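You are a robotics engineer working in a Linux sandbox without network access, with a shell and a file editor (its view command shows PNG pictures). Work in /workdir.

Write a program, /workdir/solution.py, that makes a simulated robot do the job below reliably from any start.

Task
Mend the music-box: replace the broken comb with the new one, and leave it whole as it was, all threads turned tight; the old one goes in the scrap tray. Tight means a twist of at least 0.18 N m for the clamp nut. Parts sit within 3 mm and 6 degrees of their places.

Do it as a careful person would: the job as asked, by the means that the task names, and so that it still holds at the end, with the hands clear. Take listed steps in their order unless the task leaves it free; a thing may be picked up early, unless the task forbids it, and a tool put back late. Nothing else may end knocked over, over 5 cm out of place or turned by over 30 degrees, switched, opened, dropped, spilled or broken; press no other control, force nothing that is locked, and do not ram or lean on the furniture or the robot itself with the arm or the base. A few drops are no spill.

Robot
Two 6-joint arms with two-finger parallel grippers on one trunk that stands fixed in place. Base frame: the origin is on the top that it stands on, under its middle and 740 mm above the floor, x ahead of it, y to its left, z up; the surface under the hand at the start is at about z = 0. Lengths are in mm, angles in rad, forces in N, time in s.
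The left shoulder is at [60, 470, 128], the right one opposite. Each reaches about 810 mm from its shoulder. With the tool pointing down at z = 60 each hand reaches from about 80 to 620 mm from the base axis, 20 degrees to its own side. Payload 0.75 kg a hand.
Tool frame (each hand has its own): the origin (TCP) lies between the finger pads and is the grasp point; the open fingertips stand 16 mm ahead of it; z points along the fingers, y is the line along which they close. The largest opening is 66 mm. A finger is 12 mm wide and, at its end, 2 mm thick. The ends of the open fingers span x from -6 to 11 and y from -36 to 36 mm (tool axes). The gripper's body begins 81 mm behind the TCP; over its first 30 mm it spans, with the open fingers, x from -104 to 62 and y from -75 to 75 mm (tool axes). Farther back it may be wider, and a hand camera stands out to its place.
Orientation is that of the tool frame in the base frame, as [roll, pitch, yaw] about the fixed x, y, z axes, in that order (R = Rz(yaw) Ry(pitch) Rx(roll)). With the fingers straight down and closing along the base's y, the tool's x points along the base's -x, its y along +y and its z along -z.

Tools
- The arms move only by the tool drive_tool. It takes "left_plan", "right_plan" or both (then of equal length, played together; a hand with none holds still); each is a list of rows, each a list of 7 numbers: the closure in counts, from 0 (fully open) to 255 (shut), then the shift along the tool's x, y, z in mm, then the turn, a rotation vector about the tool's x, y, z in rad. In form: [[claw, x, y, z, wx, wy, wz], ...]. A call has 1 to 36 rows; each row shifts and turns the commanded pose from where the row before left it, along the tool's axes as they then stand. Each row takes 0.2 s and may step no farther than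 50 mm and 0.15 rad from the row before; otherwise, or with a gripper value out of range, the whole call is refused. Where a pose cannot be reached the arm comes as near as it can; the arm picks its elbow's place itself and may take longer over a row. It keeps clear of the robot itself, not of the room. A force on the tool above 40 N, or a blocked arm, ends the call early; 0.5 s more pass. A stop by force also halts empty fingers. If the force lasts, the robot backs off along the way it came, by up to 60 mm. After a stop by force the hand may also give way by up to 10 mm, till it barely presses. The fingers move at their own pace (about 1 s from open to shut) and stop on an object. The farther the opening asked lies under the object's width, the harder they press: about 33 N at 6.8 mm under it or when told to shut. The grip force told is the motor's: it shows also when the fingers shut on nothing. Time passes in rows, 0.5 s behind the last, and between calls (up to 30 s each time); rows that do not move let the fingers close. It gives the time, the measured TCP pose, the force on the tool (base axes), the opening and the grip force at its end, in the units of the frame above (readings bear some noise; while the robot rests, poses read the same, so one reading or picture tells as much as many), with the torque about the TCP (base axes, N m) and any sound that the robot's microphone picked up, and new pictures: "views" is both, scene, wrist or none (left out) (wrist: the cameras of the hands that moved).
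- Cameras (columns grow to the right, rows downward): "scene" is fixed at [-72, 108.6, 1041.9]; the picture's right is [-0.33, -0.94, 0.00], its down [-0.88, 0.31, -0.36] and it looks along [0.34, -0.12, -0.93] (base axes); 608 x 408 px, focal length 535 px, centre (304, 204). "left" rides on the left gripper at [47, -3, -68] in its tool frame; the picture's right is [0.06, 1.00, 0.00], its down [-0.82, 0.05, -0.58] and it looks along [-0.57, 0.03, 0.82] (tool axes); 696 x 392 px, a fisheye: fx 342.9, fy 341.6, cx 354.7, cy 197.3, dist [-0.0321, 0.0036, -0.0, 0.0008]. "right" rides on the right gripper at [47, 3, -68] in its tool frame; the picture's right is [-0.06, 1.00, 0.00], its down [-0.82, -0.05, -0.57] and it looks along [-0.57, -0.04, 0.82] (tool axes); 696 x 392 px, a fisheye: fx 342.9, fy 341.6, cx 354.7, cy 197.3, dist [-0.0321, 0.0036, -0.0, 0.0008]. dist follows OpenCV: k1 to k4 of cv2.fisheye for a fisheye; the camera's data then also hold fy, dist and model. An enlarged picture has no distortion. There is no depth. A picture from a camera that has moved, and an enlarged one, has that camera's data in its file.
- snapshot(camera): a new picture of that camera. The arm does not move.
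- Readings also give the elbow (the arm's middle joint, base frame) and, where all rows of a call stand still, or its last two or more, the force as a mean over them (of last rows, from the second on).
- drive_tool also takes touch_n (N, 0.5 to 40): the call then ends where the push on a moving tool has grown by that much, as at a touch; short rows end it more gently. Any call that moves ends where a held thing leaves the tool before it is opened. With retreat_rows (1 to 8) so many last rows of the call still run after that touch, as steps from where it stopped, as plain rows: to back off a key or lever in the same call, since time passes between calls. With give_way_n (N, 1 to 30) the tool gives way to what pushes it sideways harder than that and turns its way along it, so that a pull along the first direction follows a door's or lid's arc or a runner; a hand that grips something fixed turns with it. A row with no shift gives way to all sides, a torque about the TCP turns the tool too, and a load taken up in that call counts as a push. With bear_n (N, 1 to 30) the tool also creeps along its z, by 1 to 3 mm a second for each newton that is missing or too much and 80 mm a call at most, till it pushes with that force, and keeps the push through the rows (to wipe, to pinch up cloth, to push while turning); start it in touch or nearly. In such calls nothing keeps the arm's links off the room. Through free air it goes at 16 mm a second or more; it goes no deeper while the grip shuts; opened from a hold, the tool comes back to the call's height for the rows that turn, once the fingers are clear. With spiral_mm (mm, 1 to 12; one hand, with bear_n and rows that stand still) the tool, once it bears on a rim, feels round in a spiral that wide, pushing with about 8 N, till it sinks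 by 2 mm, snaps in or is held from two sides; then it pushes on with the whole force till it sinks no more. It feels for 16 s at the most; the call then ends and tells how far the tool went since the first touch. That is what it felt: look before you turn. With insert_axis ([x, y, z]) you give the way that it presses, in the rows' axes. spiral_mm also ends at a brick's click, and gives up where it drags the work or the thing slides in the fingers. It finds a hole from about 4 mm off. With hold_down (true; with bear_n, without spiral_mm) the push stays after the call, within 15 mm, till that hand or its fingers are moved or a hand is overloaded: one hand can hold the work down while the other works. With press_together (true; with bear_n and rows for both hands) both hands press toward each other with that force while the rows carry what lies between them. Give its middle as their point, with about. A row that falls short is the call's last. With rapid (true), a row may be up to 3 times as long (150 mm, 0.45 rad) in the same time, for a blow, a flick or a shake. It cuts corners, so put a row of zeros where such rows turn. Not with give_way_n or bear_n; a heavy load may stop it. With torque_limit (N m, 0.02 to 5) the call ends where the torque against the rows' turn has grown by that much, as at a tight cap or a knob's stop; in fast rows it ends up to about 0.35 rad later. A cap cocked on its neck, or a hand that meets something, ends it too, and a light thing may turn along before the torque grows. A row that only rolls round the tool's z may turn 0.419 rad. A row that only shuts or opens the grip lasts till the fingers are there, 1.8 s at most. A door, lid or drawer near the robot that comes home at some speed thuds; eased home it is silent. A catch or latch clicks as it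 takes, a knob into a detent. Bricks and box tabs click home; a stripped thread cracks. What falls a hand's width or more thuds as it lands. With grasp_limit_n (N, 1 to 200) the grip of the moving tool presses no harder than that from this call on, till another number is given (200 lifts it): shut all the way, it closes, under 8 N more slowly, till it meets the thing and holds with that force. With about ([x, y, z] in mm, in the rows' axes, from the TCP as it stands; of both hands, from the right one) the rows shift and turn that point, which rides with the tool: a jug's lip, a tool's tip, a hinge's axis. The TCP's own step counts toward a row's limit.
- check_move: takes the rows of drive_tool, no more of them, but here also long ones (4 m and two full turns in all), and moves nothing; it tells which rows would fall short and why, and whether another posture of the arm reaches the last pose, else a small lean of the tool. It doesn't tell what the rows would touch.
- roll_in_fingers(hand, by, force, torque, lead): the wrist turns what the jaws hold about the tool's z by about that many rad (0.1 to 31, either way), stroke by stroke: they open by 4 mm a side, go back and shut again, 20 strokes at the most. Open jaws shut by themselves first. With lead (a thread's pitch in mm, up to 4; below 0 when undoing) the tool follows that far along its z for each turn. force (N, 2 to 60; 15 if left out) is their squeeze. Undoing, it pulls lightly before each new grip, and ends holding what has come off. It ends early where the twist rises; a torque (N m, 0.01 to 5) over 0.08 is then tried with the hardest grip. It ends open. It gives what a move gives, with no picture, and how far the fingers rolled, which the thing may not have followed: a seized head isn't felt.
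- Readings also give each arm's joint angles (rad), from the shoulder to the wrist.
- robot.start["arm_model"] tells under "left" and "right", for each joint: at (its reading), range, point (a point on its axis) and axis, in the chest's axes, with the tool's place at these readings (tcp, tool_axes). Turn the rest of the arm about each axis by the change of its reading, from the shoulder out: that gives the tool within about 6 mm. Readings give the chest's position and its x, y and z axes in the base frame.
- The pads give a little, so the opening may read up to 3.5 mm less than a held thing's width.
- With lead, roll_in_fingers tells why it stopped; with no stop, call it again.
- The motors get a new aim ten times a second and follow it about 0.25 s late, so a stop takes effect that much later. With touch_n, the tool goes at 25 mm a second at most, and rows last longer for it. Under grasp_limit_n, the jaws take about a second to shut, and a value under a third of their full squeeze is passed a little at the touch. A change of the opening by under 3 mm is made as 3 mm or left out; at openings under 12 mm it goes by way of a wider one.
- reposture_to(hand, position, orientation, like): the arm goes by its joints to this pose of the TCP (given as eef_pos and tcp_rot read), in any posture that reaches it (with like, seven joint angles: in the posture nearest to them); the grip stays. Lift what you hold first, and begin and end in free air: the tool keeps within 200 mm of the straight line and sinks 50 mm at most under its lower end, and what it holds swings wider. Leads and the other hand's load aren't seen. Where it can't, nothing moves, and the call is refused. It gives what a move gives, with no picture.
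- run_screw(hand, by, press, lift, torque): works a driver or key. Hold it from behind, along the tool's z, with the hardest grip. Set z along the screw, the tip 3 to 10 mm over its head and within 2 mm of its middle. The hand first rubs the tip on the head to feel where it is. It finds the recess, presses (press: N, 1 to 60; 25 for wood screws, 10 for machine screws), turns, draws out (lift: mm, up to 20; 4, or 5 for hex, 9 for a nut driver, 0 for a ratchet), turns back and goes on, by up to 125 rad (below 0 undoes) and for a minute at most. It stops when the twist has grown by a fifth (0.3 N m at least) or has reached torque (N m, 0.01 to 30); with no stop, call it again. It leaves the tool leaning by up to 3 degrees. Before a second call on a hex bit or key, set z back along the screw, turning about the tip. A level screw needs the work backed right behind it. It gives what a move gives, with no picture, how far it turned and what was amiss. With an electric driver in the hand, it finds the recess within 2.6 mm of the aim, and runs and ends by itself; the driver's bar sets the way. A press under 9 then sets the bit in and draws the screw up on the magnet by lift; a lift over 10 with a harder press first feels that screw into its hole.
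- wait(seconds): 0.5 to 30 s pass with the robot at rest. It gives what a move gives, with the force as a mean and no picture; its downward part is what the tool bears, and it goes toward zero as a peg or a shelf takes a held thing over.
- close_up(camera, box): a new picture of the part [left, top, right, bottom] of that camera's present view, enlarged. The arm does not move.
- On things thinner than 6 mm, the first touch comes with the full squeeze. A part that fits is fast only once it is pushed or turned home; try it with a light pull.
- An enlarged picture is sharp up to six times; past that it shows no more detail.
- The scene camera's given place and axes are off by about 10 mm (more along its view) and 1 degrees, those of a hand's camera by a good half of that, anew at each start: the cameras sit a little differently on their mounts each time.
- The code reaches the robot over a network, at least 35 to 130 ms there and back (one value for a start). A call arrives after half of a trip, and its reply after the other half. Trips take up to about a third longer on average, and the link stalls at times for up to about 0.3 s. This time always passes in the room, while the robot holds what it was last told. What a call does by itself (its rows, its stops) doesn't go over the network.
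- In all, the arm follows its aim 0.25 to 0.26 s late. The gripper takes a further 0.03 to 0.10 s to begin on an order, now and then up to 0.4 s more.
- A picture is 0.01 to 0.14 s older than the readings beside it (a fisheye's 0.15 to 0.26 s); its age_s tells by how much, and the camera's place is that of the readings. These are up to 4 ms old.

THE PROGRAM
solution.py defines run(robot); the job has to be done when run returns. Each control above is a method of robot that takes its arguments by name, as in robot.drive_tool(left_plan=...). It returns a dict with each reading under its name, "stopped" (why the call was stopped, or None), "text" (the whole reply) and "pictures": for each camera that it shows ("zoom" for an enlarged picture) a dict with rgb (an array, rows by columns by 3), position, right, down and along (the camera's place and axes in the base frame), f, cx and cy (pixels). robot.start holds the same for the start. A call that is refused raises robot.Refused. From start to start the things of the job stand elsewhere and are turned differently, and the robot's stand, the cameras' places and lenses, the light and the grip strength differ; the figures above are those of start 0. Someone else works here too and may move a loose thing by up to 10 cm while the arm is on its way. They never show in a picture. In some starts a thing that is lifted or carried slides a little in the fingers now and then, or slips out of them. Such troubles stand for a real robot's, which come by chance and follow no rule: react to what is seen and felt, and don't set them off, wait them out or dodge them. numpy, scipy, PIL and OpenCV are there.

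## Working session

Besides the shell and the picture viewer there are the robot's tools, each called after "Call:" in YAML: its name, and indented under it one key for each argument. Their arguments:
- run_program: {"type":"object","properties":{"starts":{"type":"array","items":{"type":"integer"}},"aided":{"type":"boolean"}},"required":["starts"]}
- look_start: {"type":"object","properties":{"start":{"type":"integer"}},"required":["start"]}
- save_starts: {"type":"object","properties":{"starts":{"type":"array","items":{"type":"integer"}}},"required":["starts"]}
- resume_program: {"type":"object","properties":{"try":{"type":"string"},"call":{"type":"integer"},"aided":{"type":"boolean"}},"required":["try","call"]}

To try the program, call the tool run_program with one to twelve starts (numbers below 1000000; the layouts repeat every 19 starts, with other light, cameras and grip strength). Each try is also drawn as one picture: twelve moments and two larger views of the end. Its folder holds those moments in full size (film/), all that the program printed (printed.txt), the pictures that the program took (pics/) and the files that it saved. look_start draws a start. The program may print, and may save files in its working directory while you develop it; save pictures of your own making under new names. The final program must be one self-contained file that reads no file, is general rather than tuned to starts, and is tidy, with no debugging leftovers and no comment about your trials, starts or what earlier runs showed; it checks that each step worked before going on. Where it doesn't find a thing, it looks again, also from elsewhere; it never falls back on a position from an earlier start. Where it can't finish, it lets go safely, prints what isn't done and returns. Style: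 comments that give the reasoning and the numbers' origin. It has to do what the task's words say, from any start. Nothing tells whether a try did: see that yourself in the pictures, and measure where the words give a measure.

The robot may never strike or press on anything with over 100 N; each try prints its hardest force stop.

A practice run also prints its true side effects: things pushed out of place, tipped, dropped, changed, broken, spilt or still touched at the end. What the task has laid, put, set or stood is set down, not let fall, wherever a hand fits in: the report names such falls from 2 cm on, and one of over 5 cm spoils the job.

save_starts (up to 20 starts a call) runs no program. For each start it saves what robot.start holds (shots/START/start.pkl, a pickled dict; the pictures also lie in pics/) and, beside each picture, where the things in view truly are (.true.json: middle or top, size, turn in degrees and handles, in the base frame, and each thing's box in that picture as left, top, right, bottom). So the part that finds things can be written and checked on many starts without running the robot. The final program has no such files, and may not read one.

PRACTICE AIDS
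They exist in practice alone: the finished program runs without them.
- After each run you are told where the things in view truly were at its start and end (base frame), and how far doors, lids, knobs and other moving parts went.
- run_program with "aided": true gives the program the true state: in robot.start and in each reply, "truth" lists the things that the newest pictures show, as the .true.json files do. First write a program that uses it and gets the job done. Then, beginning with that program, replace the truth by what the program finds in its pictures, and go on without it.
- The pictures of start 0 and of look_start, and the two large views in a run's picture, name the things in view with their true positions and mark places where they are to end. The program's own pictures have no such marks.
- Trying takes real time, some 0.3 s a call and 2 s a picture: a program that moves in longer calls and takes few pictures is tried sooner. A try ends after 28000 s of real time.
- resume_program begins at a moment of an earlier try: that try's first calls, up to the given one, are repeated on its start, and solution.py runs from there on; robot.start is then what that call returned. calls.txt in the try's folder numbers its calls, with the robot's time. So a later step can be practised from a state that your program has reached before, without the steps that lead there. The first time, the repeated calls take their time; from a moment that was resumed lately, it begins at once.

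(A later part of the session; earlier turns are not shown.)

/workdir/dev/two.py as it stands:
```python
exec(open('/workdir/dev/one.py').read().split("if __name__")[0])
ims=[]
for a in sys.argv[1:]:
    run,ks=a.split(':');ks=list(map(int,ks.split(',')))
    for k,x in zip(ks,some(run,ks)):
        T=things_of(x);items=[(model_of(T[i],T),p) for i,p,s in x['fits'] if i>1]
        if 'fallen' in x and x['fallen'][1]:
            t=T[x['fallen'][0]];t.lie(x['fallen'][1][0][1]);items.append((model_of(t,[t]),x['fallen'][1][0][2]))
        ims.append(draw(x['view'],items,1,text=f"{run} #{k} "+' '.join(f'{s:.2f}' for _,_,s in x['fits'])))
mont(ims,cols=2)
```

```bash
cd /workdir && python dev/two.py 068_start7:79,81,82 068_start13:46,47,48 068_start4:75,77; grep -n "^WOOD\|^PLATE\|^BED\|^WORKS\|^STUD\|^COMB\|^BAR\|^NUT\|^TRAY\|^HUB" -A0 src/30_models.py; sed -n 1,54p src/30_models.py
```

```text
7:WOOD = (-149.3, 149.3, -79.3, 79.3, 0.4, 21.2)
8:PLATE = (-134.3, 134.3, -67.0, 67.0, 22.0, 26.2)
9:BED = (-61.8, 61.8, -48.9, -22.3, 26.2, 42.0)
10:WORKS = [(-116, 73, 17, 64, 27, 70), (-126, 120, 31, 53, 27, 62), (88, 126, 32, 52, 62, 82)]
11:STUDS = [(-45.0, -39.0, -39.0, -33.0, 42.0, 68.0), (39.0, 45.0, -39.0, -33.0, 42.0, 68.0)]
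--
13:STUD_X, STUD_Y, STUD_TOP, STUD_RADIUS, STUD_TIP = 42.0, -36.0, 68.0, 3.0, 2.0
--
15:TRAY, TRAY_FLOOR, TRAY_WALL = (-90.0, 90.0, -65.0, 65.0, 0.0, 25.0), 4.0, 6.0
16:BAR, BAR_ON_EDGE = (-60.0, 60.0, -11.0, 11.0, 0.0, 7.8), (-60.0, 60.0, -3.9, 3.9, 0.0, 22.0)
17:NUT_RADIUS, NUT_HEIGHT, NUT_HOLE = 13.05, 14.0, 3.16
18:HUB_RADIUS, HUB_HEIGHT = 7.0, 5.0
19:COMB_BACK = (-59.9, 59.9, -33.75, -8.0, 0.0, 10.0)
20:COMB_TEETH = (-58.15, 58.15, -12.0, 34.75, 7.0, 9.45)
--
23:COMB_SEAT = shift(0, -15, 42)
24:BAR_SEAT = shift(0, STUD_Y, 52)
25:NUT_SEATS = {end: shift(end * STUD_X, STUD_Y, 60) for end in (-1, 1)}
--
27:NUT_RESTS = {end: shift(end * 96, STUD_Y, PLATE[5]) for end in (-1, 1)}


# ---------------------------------------------------------------- shapes
# Sizes were measured in enlarged pictures. Each thing's frame has its origin under its middle and x along its length.
# On the box, y points from the studs to the cylinder. A block is (x0, x1, y0, y1, z0, z1).

WOOD = (-149.3, 149.3, -79.3, 79.3, 0.4, 21.2)
PLATE = (-134.3, 134.3, -67.0, 67.0, 22.0, 26.2)
BED = (-61.8, 61.8, -48.9, -22.3, 26.2, 42.0)
WORKS = [(-116, 73, 17, 64, 27, 70), (-126, 120, 31, 53, 27, 62), (88, 126, 32, 52, 62, 82)]
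STUDS = [(-45.0, -39.0, -39.0, -33.0, 42.0, 68.0), (39.0, 45.0, -39.0, -33.0, 42.0, 68.0)]
SCREW_X, SCREW_Y, SCREW_TOP = 125.8, 58.1, 29.0
STUD_X, STUD_Y, STUD_TOP, STUD_RADIUS, STUD_TIP = 42.0, -36.0, 68.0, 3.0, 2.0
HOLE_RADIUS, COMB_HOLE_Y = 3.55, -21.0
TRAY, TRAY_FLOOR, TRAY_WALL = (-90.0, 90.0, -65.0, 65.0, 0.0, 25.0), 4.0, 6.0
BAR, BAR_ON_EDGE = (-60.0, 60.0, -11.0, 11.0, 0.0, 7.8), (-60.0, 60.0, -3.9, 3.9, 0.0, 22.0)
NUT_RADIUS, NUT_HEIGHT, NUT_HOLE = 13.05, 14.0, 3.16
HUB_RADIUS, HUB_HEIGHT = 7.0, 5.0
COMB_BACK = (-59.9, 59.9, -33.75, -8.0, 0.0, 10.0)
COMB_TEETH = (-58.15, 58.15, -12.0, 34.75, 7.0, 9.45)

# Where the parts belong on the box.
COMB_SEAT = shift(0, -15, 42)
BAR_SEAT = shift(0, STUD_Y, 52)
NUT_SEATS = {end: shift(end * STUD_X, STUD_Y, 60) for end in (-1, 1)}
# The nuts wait on the bare plate beside the bed, out of the fingers' way.
NUT_RESTS = {end: shift(end * 96, STUD_Y, PLATE[5]) for end in (-1, 1)}

# A finger's outline as its camera sees it, from the front of its root round the tip to the back of its root.
# Tool frame, y counted from the finger's inner face.
FINGER = np.array([[15.3, 18.1, -20], [8.4, 1.45, 16], [8.4, -0.1, 16], [-1.5, -0.1, 16], [-14.2, 3.4, -18]])
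TIP = 16.0
# The gripper's body meets the table when the hand slants by 48 degrees one way or 60 the other. A quarter turn
# from this slant stays 8 degrees short of both.
SLANT = math.radians(39)


def finger_corners(gap, sign):
    return (FINGER + [0, gap / 2, 0]) * [1, sign, 1]


def finger_edges(gap):
    edges = Edges()
    for sign in (-1, 1):
        a, b, c, d, e = finger_corners(gap, sign)
        edges += line(a, b, [1, sign, 0], LIGHTER, 3) + line(b, c, [1, 0, 1], LIGHTER)
        edges += line(c, d, [0, -sign, 0], LIGHTER, 1.7) + line(d, e, [0, -sign, 0], LIGHTER, 2)
    return edges


def shrunk(block, by):
    return np.array(block) + np.tile([by, -by], 3)
```

View /tmp/m0.png

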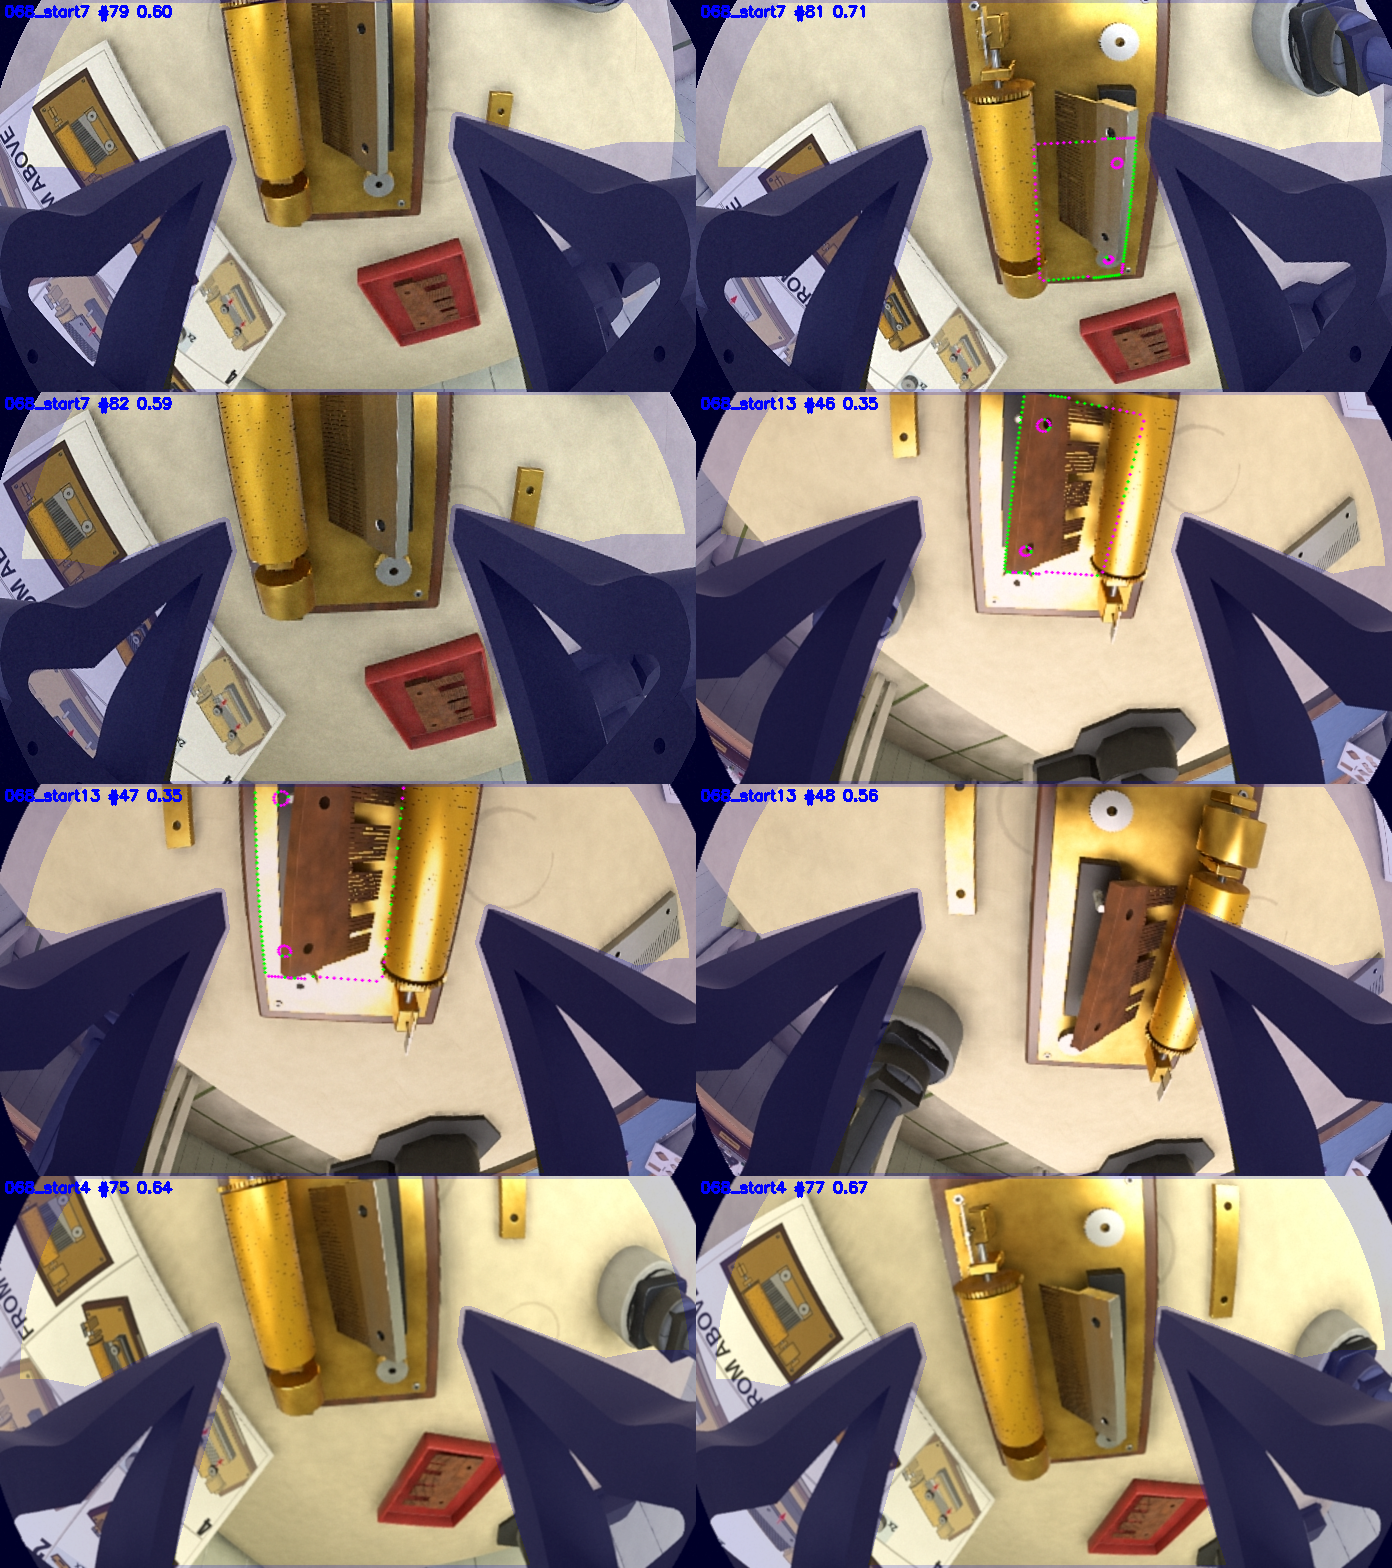

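```bash
cd /workdir
awk '/FORCED DROP/{n++} /===== 6/{p=1} p{print}' runs/068_start17/log.txt | grep -E "fallen|truth|Trouble|part r|down" | sed "s/('new comb'.*), ('clamp bar'/('clamp bar'/" | head -42 | cut -c1-165; cat src/20_vision.py | sed -n '/^class Fit/,$p'
```

```text
  down clamp bar [-2.22  1.1  -0.94 -0.1   0.05  0.06] F [0.3 1.7 4.9] T [-0.3   0.08 -0.1 ] z 18.9
!!!! Trouble: the clamp bar has slipped out of the right hand.
  #128 fallen r clamp bar | 0.58 p0 [214. -24.  72.] h92 t6 | 0.58 p0 [214. -24.  73.] h-88 t6 | 0.53 p0 [213. -11.  67.] h-88 t5
   truth [('clamp bar', [218.0, -10.0, 63.0], -89.0, 90)]
  #129 fallen r clamp bar | 0.59 p0 [213. -14.  69.] h-88 t3 | 0.59 p0 [213. -14.  69.] h93 t3 | 0.58 p0 [214. -14.  70.] h-88 t3
   truth [('clamp bar', [218.0, -10.0, 63.0], -89.0, 90)]
  #130 fallen r clamp bar | 0.42 p0 [290.  -1.  59.] h-86 t1 | 0.40 p0 [287.  18.  74.] h-96 t18 | 0.38 p0 [286.  17.  75.] h84 t18
   truth [('clamp bar', [218.0, -10.0, 63.0], -89.0, 90)]
  #131 fallen r clamp bar | 0.42 p0 [296. -15.  86.] h91 t9 | 0.42 p0 [296. -15.  86.] h-89 t9
   truth [('clamp bar', [218.0, -10.0, 63.0], -89.0, 90)]
  #132 fallen r clamp bar | 0.56 p0 [214. -43.  74.] h-87 t3 | 0.55 p0 [214. -43.  74.] h93 t3 | 0.40 p0 [213. -39.  60.] h-87 t6
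   truth [('clamp bar', [218.0, -10.0, 63.0], -89.0, 90)]
  #133 fallen r clamp bar | 0.61 p0 [214. -38.  77.] h93 t3 | 0.61 p0 [214. -38.  77.] h-87 t3 | 0.60 p0 [214. -37.  76.] h-87 t3
   truth [('clamp bar', [218.0, -10.0, 63.0], -89.0, 90)]
  #134 t=902 part r clamp bar 0.61 n=84 [29.2 -1.3 25.6 -1.1  1.4  0. ]
  #135 t=905 part r clamp bar 0.54 n=75 [29.4 -0.8 19.8 -2.3  0.8  0. ]
  #136 t=909 part r clamp bar 0.45 n=64 [26.7 -0.2 13.5 -4.1  0.7  0.1]
  #137 t=914 part r clamp bar 0.50 n=70 [29.6 -0.4 10.4 -4.5  1.8 -0.2]
  #138 t=918 part r clamp bar 0.52 n=73 [28.8 -0.6  8.4 -4.7  1.4 -0.3]
  down clamp bar [-0.24 -0.43 -1.46  0.82 -0.85 -0.02] F [0.6 1.5 3.1] T [-0.3   0.    0.09] z 79.1
!!!! Trouble: the jaws shut to 7.3 mm on the clamp bar.
  #139 fallen r clamp bar | 0.45 p0 [187.  -1.  19.] h-88 t37 | 0.43 p0 [186.   3.  18.] h92 t36 | 0.41 p0 [215. -19.  68.] h-90 t11
   truth [('clamp bar', [219.0, -11.0, 63.0], -91.0, 90)]
  #140 fallen r clamp bar | 0.57 p0 [192.   6.  12.] h93 t2 | 0.56 p0 [193.  -5.  11.] h-87 t0 | 0.56 p0 [192.   6.  13.] h-87 t2
   truth [('clamp bar', [219.0, -11.0, 63.0], -91.0, 90)]
  #141 fallen r clamp bar | 0.62 p0 [214. -26.  78.] h-88 t10 | 0.62 p0 [214. -26.  78.] h92 t10 | 0.42 p0 [213. -17.  68.] h92 t6
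   truth [('clamp bar', [219.0, -11.0, 63.0], -91.0, 90)]
  #142 fallen r clamp bar | 0.45 p0 [214. -34.  74.] h-88 t4 | 0.45 p0 [214. -34.  73.] h93 t2 | 0.44 p0 [186. -13.  12.] h92 t38
   truth [('clamp bar', [219.0, -11.0, 63.0], -91.0, 90)]
  #143 fallen r clamp bar
   truth [('clamp bar', [219.0, -11.0, 63.0], -91.0, 90)]
  #144 fallen r clamp bar | 0.49 p0 [282. -29.  72.] h92 t9 | 0.44 p0 [283. -29.  70.] h-88 t10 | 0.43 p0 [291.  -8.  59.] h-89 t13
   truth [('clamp bar', [219.0, -11.0, 63.0], -91.0, 90)]
  #145 fallen r clamp bar
   truth [('clamp bar', [219.0, -11.0, 63.0], -91.0, 90)]
  #146 fallen r clamp bar | 0.57 p1 [ 412. -183.    2.] h90 t0 | 0.57 p1 [ 412. -183.    2.] h-90 t0 | 0.41 p1 [ 449. -176.    2.] h-90 t0
   truth [('clamp bar', [219.0, -11.0, 63.0], -91.0, 90)]
  #147 fallen r clamp bar | 0.58 p1 [ 418. -183.    5.] h-90 t1 | 0.58 p1 [ 418. -183.    5.] h-90 t1 | 0.58 p1 [ 418. -183.    5.] h90 t1
   truth [('clamp bar', [219.0, -11.0, 63.0], -91.0, 90)]
  #148 fallen l clamp bar | 0.54 p0 [306.   8.  62.] h91 t2 | 0.52 p0 [306.   8.  62.] h-89 t2 | 0.49 p0 [314.  18.  83.] h-90 t3
   truth [('clamp bar', [219.0, -11.0, 63.0], -91.0, 90)]
  #149 fallen l clamp bar | 0.52 p0 [291.  10.  67.] h-90 t7 | 0.50 p0 [295.   2.  59.] h90 t5 | 0.49 p0 [295.   2.  59.] h-90 t5
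class Fit:
    """A thing's pose as fitted to pictures; share is the part of its visible edge points that were found."""

    def __init__(self, place, share=0.0, count=0, spread=(math.inf,) * 6):
        self.place, self.share, self.count, self.spread = place, share, count, np.array(spread)

    @property
    def score(self):
        """The share, marked down where little of the thing is in view."""
        return self.share * self.count / (self.count + 12)


def best_of(fits):
    return max(fits, key=lambda f: f.score)


def fit(sightings, guess, doubt, reaches=(6, 4, 3, 2, 1.5), start=None, pivot=(0, 0, 0)):
    """Fits a thing's edges to pictures by reweighted least squares, looking ever less far (px) for them.

    sightings are pairs of a view and a model; model(eye) gives the edges seen from that point. doubt is how far
    the guess may be off: shifts along the thing's own axes, and turns about them at the pivot.
    """
    doubt = np.array(doubt, float)
    nudges = np.diag([0.01] * 3 + [1e-4] * 3)
    place = guess if start is None else start
    there = shift(*pivot)
    back = inverse(there)
    for reach in reaches:
        rows = []
        for view, model in sightings:
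            edges = view.visible(place, model)
            if len(edges):
                at, normal = view.trace(place, edges)
                slopes = [((view.seen(place @ there @ twist(n) @ back, edges.points) - at) * normal).sum(1) / n.sum()
                          for n in nudges]
                rows.append(np.column_stack([*view.find_edges(at, normal, edges.kind, reach), edges.weight, *slopes]))
        if sum(map(len, rows)) < 8:
            return Fit(place)
        rows = np.concatenate(rows)
        offset, found, worth, slopes = rows[:, 0], rows[:, 1], rows[:, 2], rows[:, 3:]
        away = as_twist(inverse(guess @ there) @ place @ there)
        miss = offset
        for _ in range(5):
            # An edge point is good to about 0.7 px; one that lies far off the others belongs to something else.
            weight = worth * found / (1 + (miss / (0.35 * reach)) ** 2) ** 2 / 0.7 ** 2
            normal_matrix = slopes.T @ (weight[:, None] * slopes) + np.diag(doubt ** -2)
            step = np.linalg.solve(normal_matrix, slopes.T @ (weight * offset) - away / doubt ** 2)
            miss = offset - slopes @ step
        place = place @ there @ twist(step) @ back
    good = found * (np.abs(miss) < reach / 1.5)
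    return Fit(place, worth @ good / worth.sum(), int(good.sum()), np.sqrt(np.diag(np.linalg.inv(normal_matrix))))


def search(view, model, guess, shifts, span, most=3):
    """The likeliest places of a thing, best first, among these shifts of the guess along its own axes."""
    edges = model(view.eye(guess))
    if not len(edges):
        return []
    normal = view.trace(guess, edges)[1]
    at = view.seen(guess, edges.points[:, None] + shifts[None])
    weight = view.shows(at) * edges.weight[:, None]
    score = (view.contrast(at, normal[:, None], edges.kind, span) * weight).sum(0) / (weight.sum(0) + 20)
    best = []
    for _ in range(most):
        k = score.argmax()
        best.append((score[k], guess @ shift(*shifts[k])))
        score[np.linalg.norm(shifts - shifts[k], axis=1) < 4] = -1
    return best


def lattice(reach, step):
    """All shifts within these reaches along x, y and z, at these steps."""
    axes = [np.arange(-(r // s), r // s + 1) * s for r, s in zip(reach, step)]
    return np.stack(np.meshgrid(*axes), -1).reshape(-1, 3)


def scan(view, model, centre, reach, headings, step, most=4):
    """The likeliest level places of a thing within reach of a point, at these headings, best first.

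    The picture is redrawn as seen from above, once for each height at which the thing has edges. Moving the thing
    is then the same as sliding these maps.
    """
    eye = view.camera[:3, 3]
    slope, rung = (eye - centre)[:2] / (eye - centre)[2], 1.4 * step
    turns = [flat(*centre[:2], heading, centre[2]) for heading in headings]
    outlines = [model(apply(inverse(place), eye)).moved(pose(place[:3, :3])) for place in turns]
    outlines = [edges[::len(edges) // 200 + 1] for edges in outlines]
    inner = np.ceil(np.broadcast_to(reach, 2) / step).astype(int)
    rim = int(max(np.abs(edges.points[:, :2]).max() for edges in outlines) / step) + 1
    xs, ys = np.meshgrid(*(centre[k] + step * np.arange(-inner[k] - rim, inner[k] + rim + 1) for k in (0, 1)), indexing='ij')

    @functools.cache
    def redrawn(height):
        pixels = view.seen(np.eye(4), np.stack([xs, ys, np.full_like(xs, centre[2] + height)], -1))
        return view.sample(view.layers, pixels), cv2.erode(view.shows(pixels).astype(np.float32), np.ones((3, 3)))

    @functools.cache
    def edge_map(height, way, kind):
        layers, shown = redrawn(height)
        return clarity(np.roll(layers, (-way[0], -way[1]), (0, 1)) - np.roll(layers, way, (0, 1)), kind) * shown

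    found = []
    for place, edges in zip(turns, outlines):
        total, weights = np.zeros((2, *(2 * inner + 1)), np.float32)
        cells = np.round(edges.points[:, :2] / step).astype(int) + rim
        along, out = (v[:, :2] - v[:, 2:] * slope for v in (edges.along, edges.out))
        across = unit(along[:, ::-1] * [1, -1])
        ways = np.round(1.6 * across * np.sign((across * out).sum(1, keepdims=True))).astype(int)
        heights = np.round(edges.points[:, 2] / rung) * rung
        for (i, j), z, way, kind, weight in zip(cells, heights, ways, edges.kind, edges.weight):
            window = np.s_[i:i + total.shape[0], j:j + total.shape[1]]
            total += weight * edge_map(z, tuple(way), kind)[window]
            weights += weight * redrawn(z)[1][window]
        # A thing that is mostly out of sight counts for less.
        score = total / (0.8 * weights + 0.2 * edges.weight.sum())
        peaks = np.argwhere(score == cv2.dilate(score, np.ones((7, 7))))
        for cell in peaks[np.argsort(-score[tuple(peaks.T)])[:most]]:
            found.append((score[tuple(cell)], shift(*(cell - inner) * step) @ place))
    best, alike = [], np.repeat([4 * step, 0.2], 3)
    for score, place in sorted(found, key=lambda f: -f[0]):
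        if len(best) < most and all(np.linalg.norm(as_twist(inverse(other) @ place) / alike) > 1 for _, other in best):
            best.append((score, place))
    return best
```

```bash
cd /workdir && cat dev/cb.py dev/cb_make.py; sed -n '/^class View/,/^class Fit/p' src/20_vision.py | grep -n "def shade" -A22; sed -n '/^def clarity/,/^class Edges/p' src/20_vision.py | head -30; grep -n "^def line" -A8 src/20_vision.py; grep -n "^def ring" -A8 src/20_vision.py;grep -n "^def outline" -A22 src/20_vision.py
```

```text
exec(open('dev/dv.py').read())
import time
from multiprocessing import Pool
cv2.setNumThreads(1)
D=pickle.load(open('dev/cb.pkl','rb'))
def prep(key):
    x=D[key];w=world(x);part=w.things[x['k']];v=View(x['pic'],x['camera']);v.clear=np.unpackbits(x['clear'])[:v.clear.size].reshape(v.clear.shape)
    part.give(None);part.lost_by=w.hands[0];part.seen_by=None
    return x,w,part,v
def one(key):
    x,w,part,v=prep(key);tool=x['tool'];t=x['true']
    seen=v.shows(v.seen(flat(*t[0][:2],t[2],t[0][2]),np.array([[a,b,0.] for a in(-50,0,50) for b in((-5,0,5) if part is w.bar else (-20,0,20))]))).mean()
    close=tool[2,3]<175
    point=(tool@shift(-25))[:3,3]
    if seen>.5 and (close or np.linalg.norm(point[:2]-t[0][:2])>110): point=t[0]+[6,-5,0]
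    R=[];w.look=lambda h:v;w.see_standing=lambda *a:True;w.note=lambda h,tag,p,f:R.extend(f)
    w.fallen(None,part,point,*((20,1.) if close else (120,2.)))
    def right(f):
        c=apply(f[2],[0,0,11 if f[1] else 5]);d=c-t[0];s=unit(t[0]-v.camera[:3,3]);far=min(np.linalg.norm(t[0][:2]-b.place[:2,3]) for b in(w.box,w.tray))>200
        return np.linalg.norm(d-s*(d@s))<(25 if far else 9) and abs(wrap((heading_of(f[2])-t[2])*(2 if part is w.bar else 1)))<.25 and (f[1]==1 if t[1]==90 else f[1]==0 and abs(tilt_of(f[2])*57.3-t[1]%180)<(12 if part is w.bar else 8))
    ok=[f for f in R if right(f)];bad=[f for f in R if not right(f)]
    F=lambda f:f"{f[0]:.2f} p{f[1]} t{tilt_of(f[2])*57:2.0f} dz{apply(f[2],[0,0,11 if f[1] else 5])[2]-t[0][2]:+.0f}"
    return key,seen,close,ok[:1],bad[:1],f"{key[0][:3]}/{key[0][9:]} {key[1]:3} {part.name[:3]} {'C' if close else 'O'} {seen:.1f} t{t[1]} | {F(ok[0]) if ok else '     --    '} | {F(bad[0])+' '+str((bad[0][2][:3,3]-t[0]).round()) if bad else ''}"
if __name__=='__main__':
    keys=[k for k in D if len(sys.argv)<2 or any(k[0].startswith(a) for a in sys.argv[1:])]
    t0=time.time();res=Pool(2).map(one,keys);pickle.dump(res,open('/tmp/cb_res.pkl','wb'))
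    for key,seen,close,ok,bad,s in res:
        if seen>.5 and (not ok or ok[0][1] or bad and bad[0][0]>ok[0][0]-.05 or ok[0][0]<.6) or seen<=.5 and bad and bad[0][0]>.5: print(s)
    for c in (0,1):
        S_=[r for r in res if r[1]>.5 and r[2]==c]
        print('close' if c else 'over',len(S_),'best right',sum(bool(r[3]) and (not r[4] or r[3][0][0]>r[4][0][0]) for r in S_),'right',np.percentile([r[3][0][0] for r in S_ if r[3]],[0,25,50]),'wrong',np.percentile([r[4][0][0] for r in res if r[4] and r[2]==c],[50,75,100]))
    print(round(time.time()-t0),'s')
# collects the 'fallen' views of combs and bars into dev/cb.pkl
exec(open('dev/dv.py').read())
import os
D=pickle.load(open('dev/cb.pkl','rb')) if os.path.exists('dev/cb.pkl') else {}
for run in sys.argv[1:]:
    M=pickle.load(open(f'runs/{run}/meta.pkl','rb'));T={};cnt={}
    for i,x in enumerate(M):
        now={}
        for t in x['truth'] or []: now.setdefault(t['name'],[]).append(t)
        T.update(now)
        if 'fallen' not in x: continue
        k=x['fallen'][0];x=dict(x);w=world(x);part=w.things[k]
        if isinstance(part,Nut): continue
        for j,p,s in x['fits']:
            if j<2 and s>.55: x['camera']=w.things[j].place@inverse(p)@x['camera'];break
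        t=T[part.name][0];c=np.array(t['centre'])
        ref='scrap tray' if 'scrap tray' in T and np.linalg.norm(c[:2]-T['scrap tray'][0]['centre'][:2])<150 else 'musical box'
        r=w.tray if ref=='scrap tray' else w.box;tp=true_place(T,ref);tp[2,3]=0
        if abs(wrap(heading_of(tp)-heading_of(r.place)))>2: tp=tp@flat(0,0,math.pi)
        m=r.place@inverse(tp)
        x['true']=(apply(m,c),t['tilt'],math.radians(t['yaw'])+heading_of(m));x['k']=k;x['truth']=None
        key=(k,tuple(t['centre']));cnt[key]=cnt.get(key,0)+1
        if cnt[key]>(6 if part.name in now else 4): continue
        D[run,i]=x
        if cnt[key]==1: print(run,i,part.name,t['centre'],t['yaw'],t['tilt'],'box',apply(inverse(true_place(T,'musical box')),c).round())
pickle.dump(D,open('dev/cb.pkl','wb'));print(len(D))
50:    def shade(self, place, points):
51-        """What most of these points of a thing look like.
52-
53-        On the layers' scale, steel has a warmth of 1.1 at the most and the other things 2.2 or more. Of that warmth,
54-        yellow makes up nothing on the tray, 0.3 to 0.4 on rust and over 0.6 on brass.
55-        """
56-        pixels = self.seen(place, points)
57-        shown = self.shows(pixels)
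58-        if not shown.any():
59-            return None
60-        _, blue, warmth, _ = np.median(self.sample(self.layers, pixels)[shown], 0)
61-        return 'steel' if warmth < 1.5 else 'red' if -blue < 0.2 * warmth else 'rust' if -blue < 0.52 * warmth else 'brass'
62-
63-    def shows(self, pixels):
64-        return self.sample(self.clear, pixels, nearest=True) > 0
65-
66-    def cover(self, polygon, margin):
67-        """Marks a part of the picture as hidden."""
68-        corners = [np.round(np.clip(polygon, -3000, 3000)).astype(np.int32)]
69-        cv2.fillPoly(self.clear, corners, 0)
70-        cv2.polylines(self.clear, corners, True, 0, 2 * margin + 1)
71-
72-    def copy(self):
def clarity(step, kind):
    """From 0 to 1: how clearly these steps in a picture's layers are those of edges of these kinds."""
    best = np.zeros(step.shape[:-1], np.float32)
    for k in range(8):
        wanted = kind & (1 << k) > 0
        if np.any(wanted):
            best = np.maximum(best, step[..., k % 4] * np.float32(wanted if k < 4 else -1 * wanted))
    return np.minimum(best, 1)


class View:
    """One picture, with the camera's pose as far as it is known."""

    def __init__(self, picture, camera=None):
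        self.picture = picture
        if camera is None:
            axes = np.column_stack([picture['right'], picture['down'], picture['along']])
            camera = pose(Rotation.from_matrix(axes).as_matrix(), picture['position'])
        self.camera = camera
        self.smooth(0.7)
        self.clear = np.zeros(self.rgb.shape[:2], np.uint8)
        self.clear[3:-3, 3:-3] = 1
        if picture.get('model') == 'fisheye':
            # The lens leaves the picture's corners black.
            rows, columns = np.indices(self.clear.shape)
            self.clear[np.hypot(columns - picture['cx'], rows - picture['cy']) > 335] = 0

    def smooth(self, blur):
        self.rgb = cv2.GaussianBlur(self.picture['rgb'].astype(np.float32), (0, 0), blur)
        r, g, b = cv2.split(self.rgb)
34:def line(a, b, out, kind, pitch=4.0, weight=1.0):
35-    a, b = np.array(a, float), np.array(b, float)
36-    n = max(1, int(round(np.linalg.norm(b - a) / pitch)))
37-    part = (np.arange(n)[:, None] + 0.5) / n
38-    return Edges(a + (b - a) * part, [unit(b - a)] * n, [out] * n, [kind] * n, [weight] * n)
39-
40-
41-def ring(x, y, z, radius, kind, n=24, weight=1.0):
42-    angle = np.arange(n) * 2 * math.pi / n
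41:def ring(x, y, z, radius, kind, n=24, weight=1.0):
42-    angle = np.arange(n) * 2 * math.pi / n
43-    out = np.column_stack([np.cos(angle), np.sin(angle), np.zeros(n)])
44-    return Edges([x, y, z] + radius * out, np.cross([0, 0, 1], out), out, [kind] * n, [weight] * n)
45-
46-
47-def upright(x, y, z0, z1, radius, eye, kind, pitch=2.0, weight=1.0):
48-    """The two sides of an upright rod."""
49-    side = unit([y - eye[1], eye[0] - x, 0])
54:def outline(block, eye, kind, pitch=4.0, weight=1.0, rounding=0.0, top=False):
55-    """The outline of a block (x0, x1, y0, y1, z0, z1) seen from above, or with top the rim of its top face.
56-
57-    A side that faces the eye ends in its lower edge, any other in its upper one.
58-    """
59-    edges = Edges()
60-    margin = rounding + 1.0
61-    for axis in (0, 1):
62-        other = 1 - axis
63-        for sign, place in ((-1, block[2 * axis]), (1, block[2 * axis + 1])):
64-            lower = (eye[axis] - place) * sign > 0 and not top
65-            a, out = np.zeros(3), np.zeros(3)
66-            out[axis] = sign
67-            a[axis] = place - sign * rounding
68-            a[2] = block[4] + rounding if lower else block[5] - rounding
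69-            sight = a - eye
70-            sight[other] = 0
71-            across = unit(out - unit(sight) * (out @ unit(sight)))
72-            a += rounding * across
73-            b = a.copy()
74-            a[other], b[other] = block[2 * other] + margin, block[2 * other + 1] - margin
75-            edges += line(a, b, across, kind, pitch, weight)
76-    return edges
```

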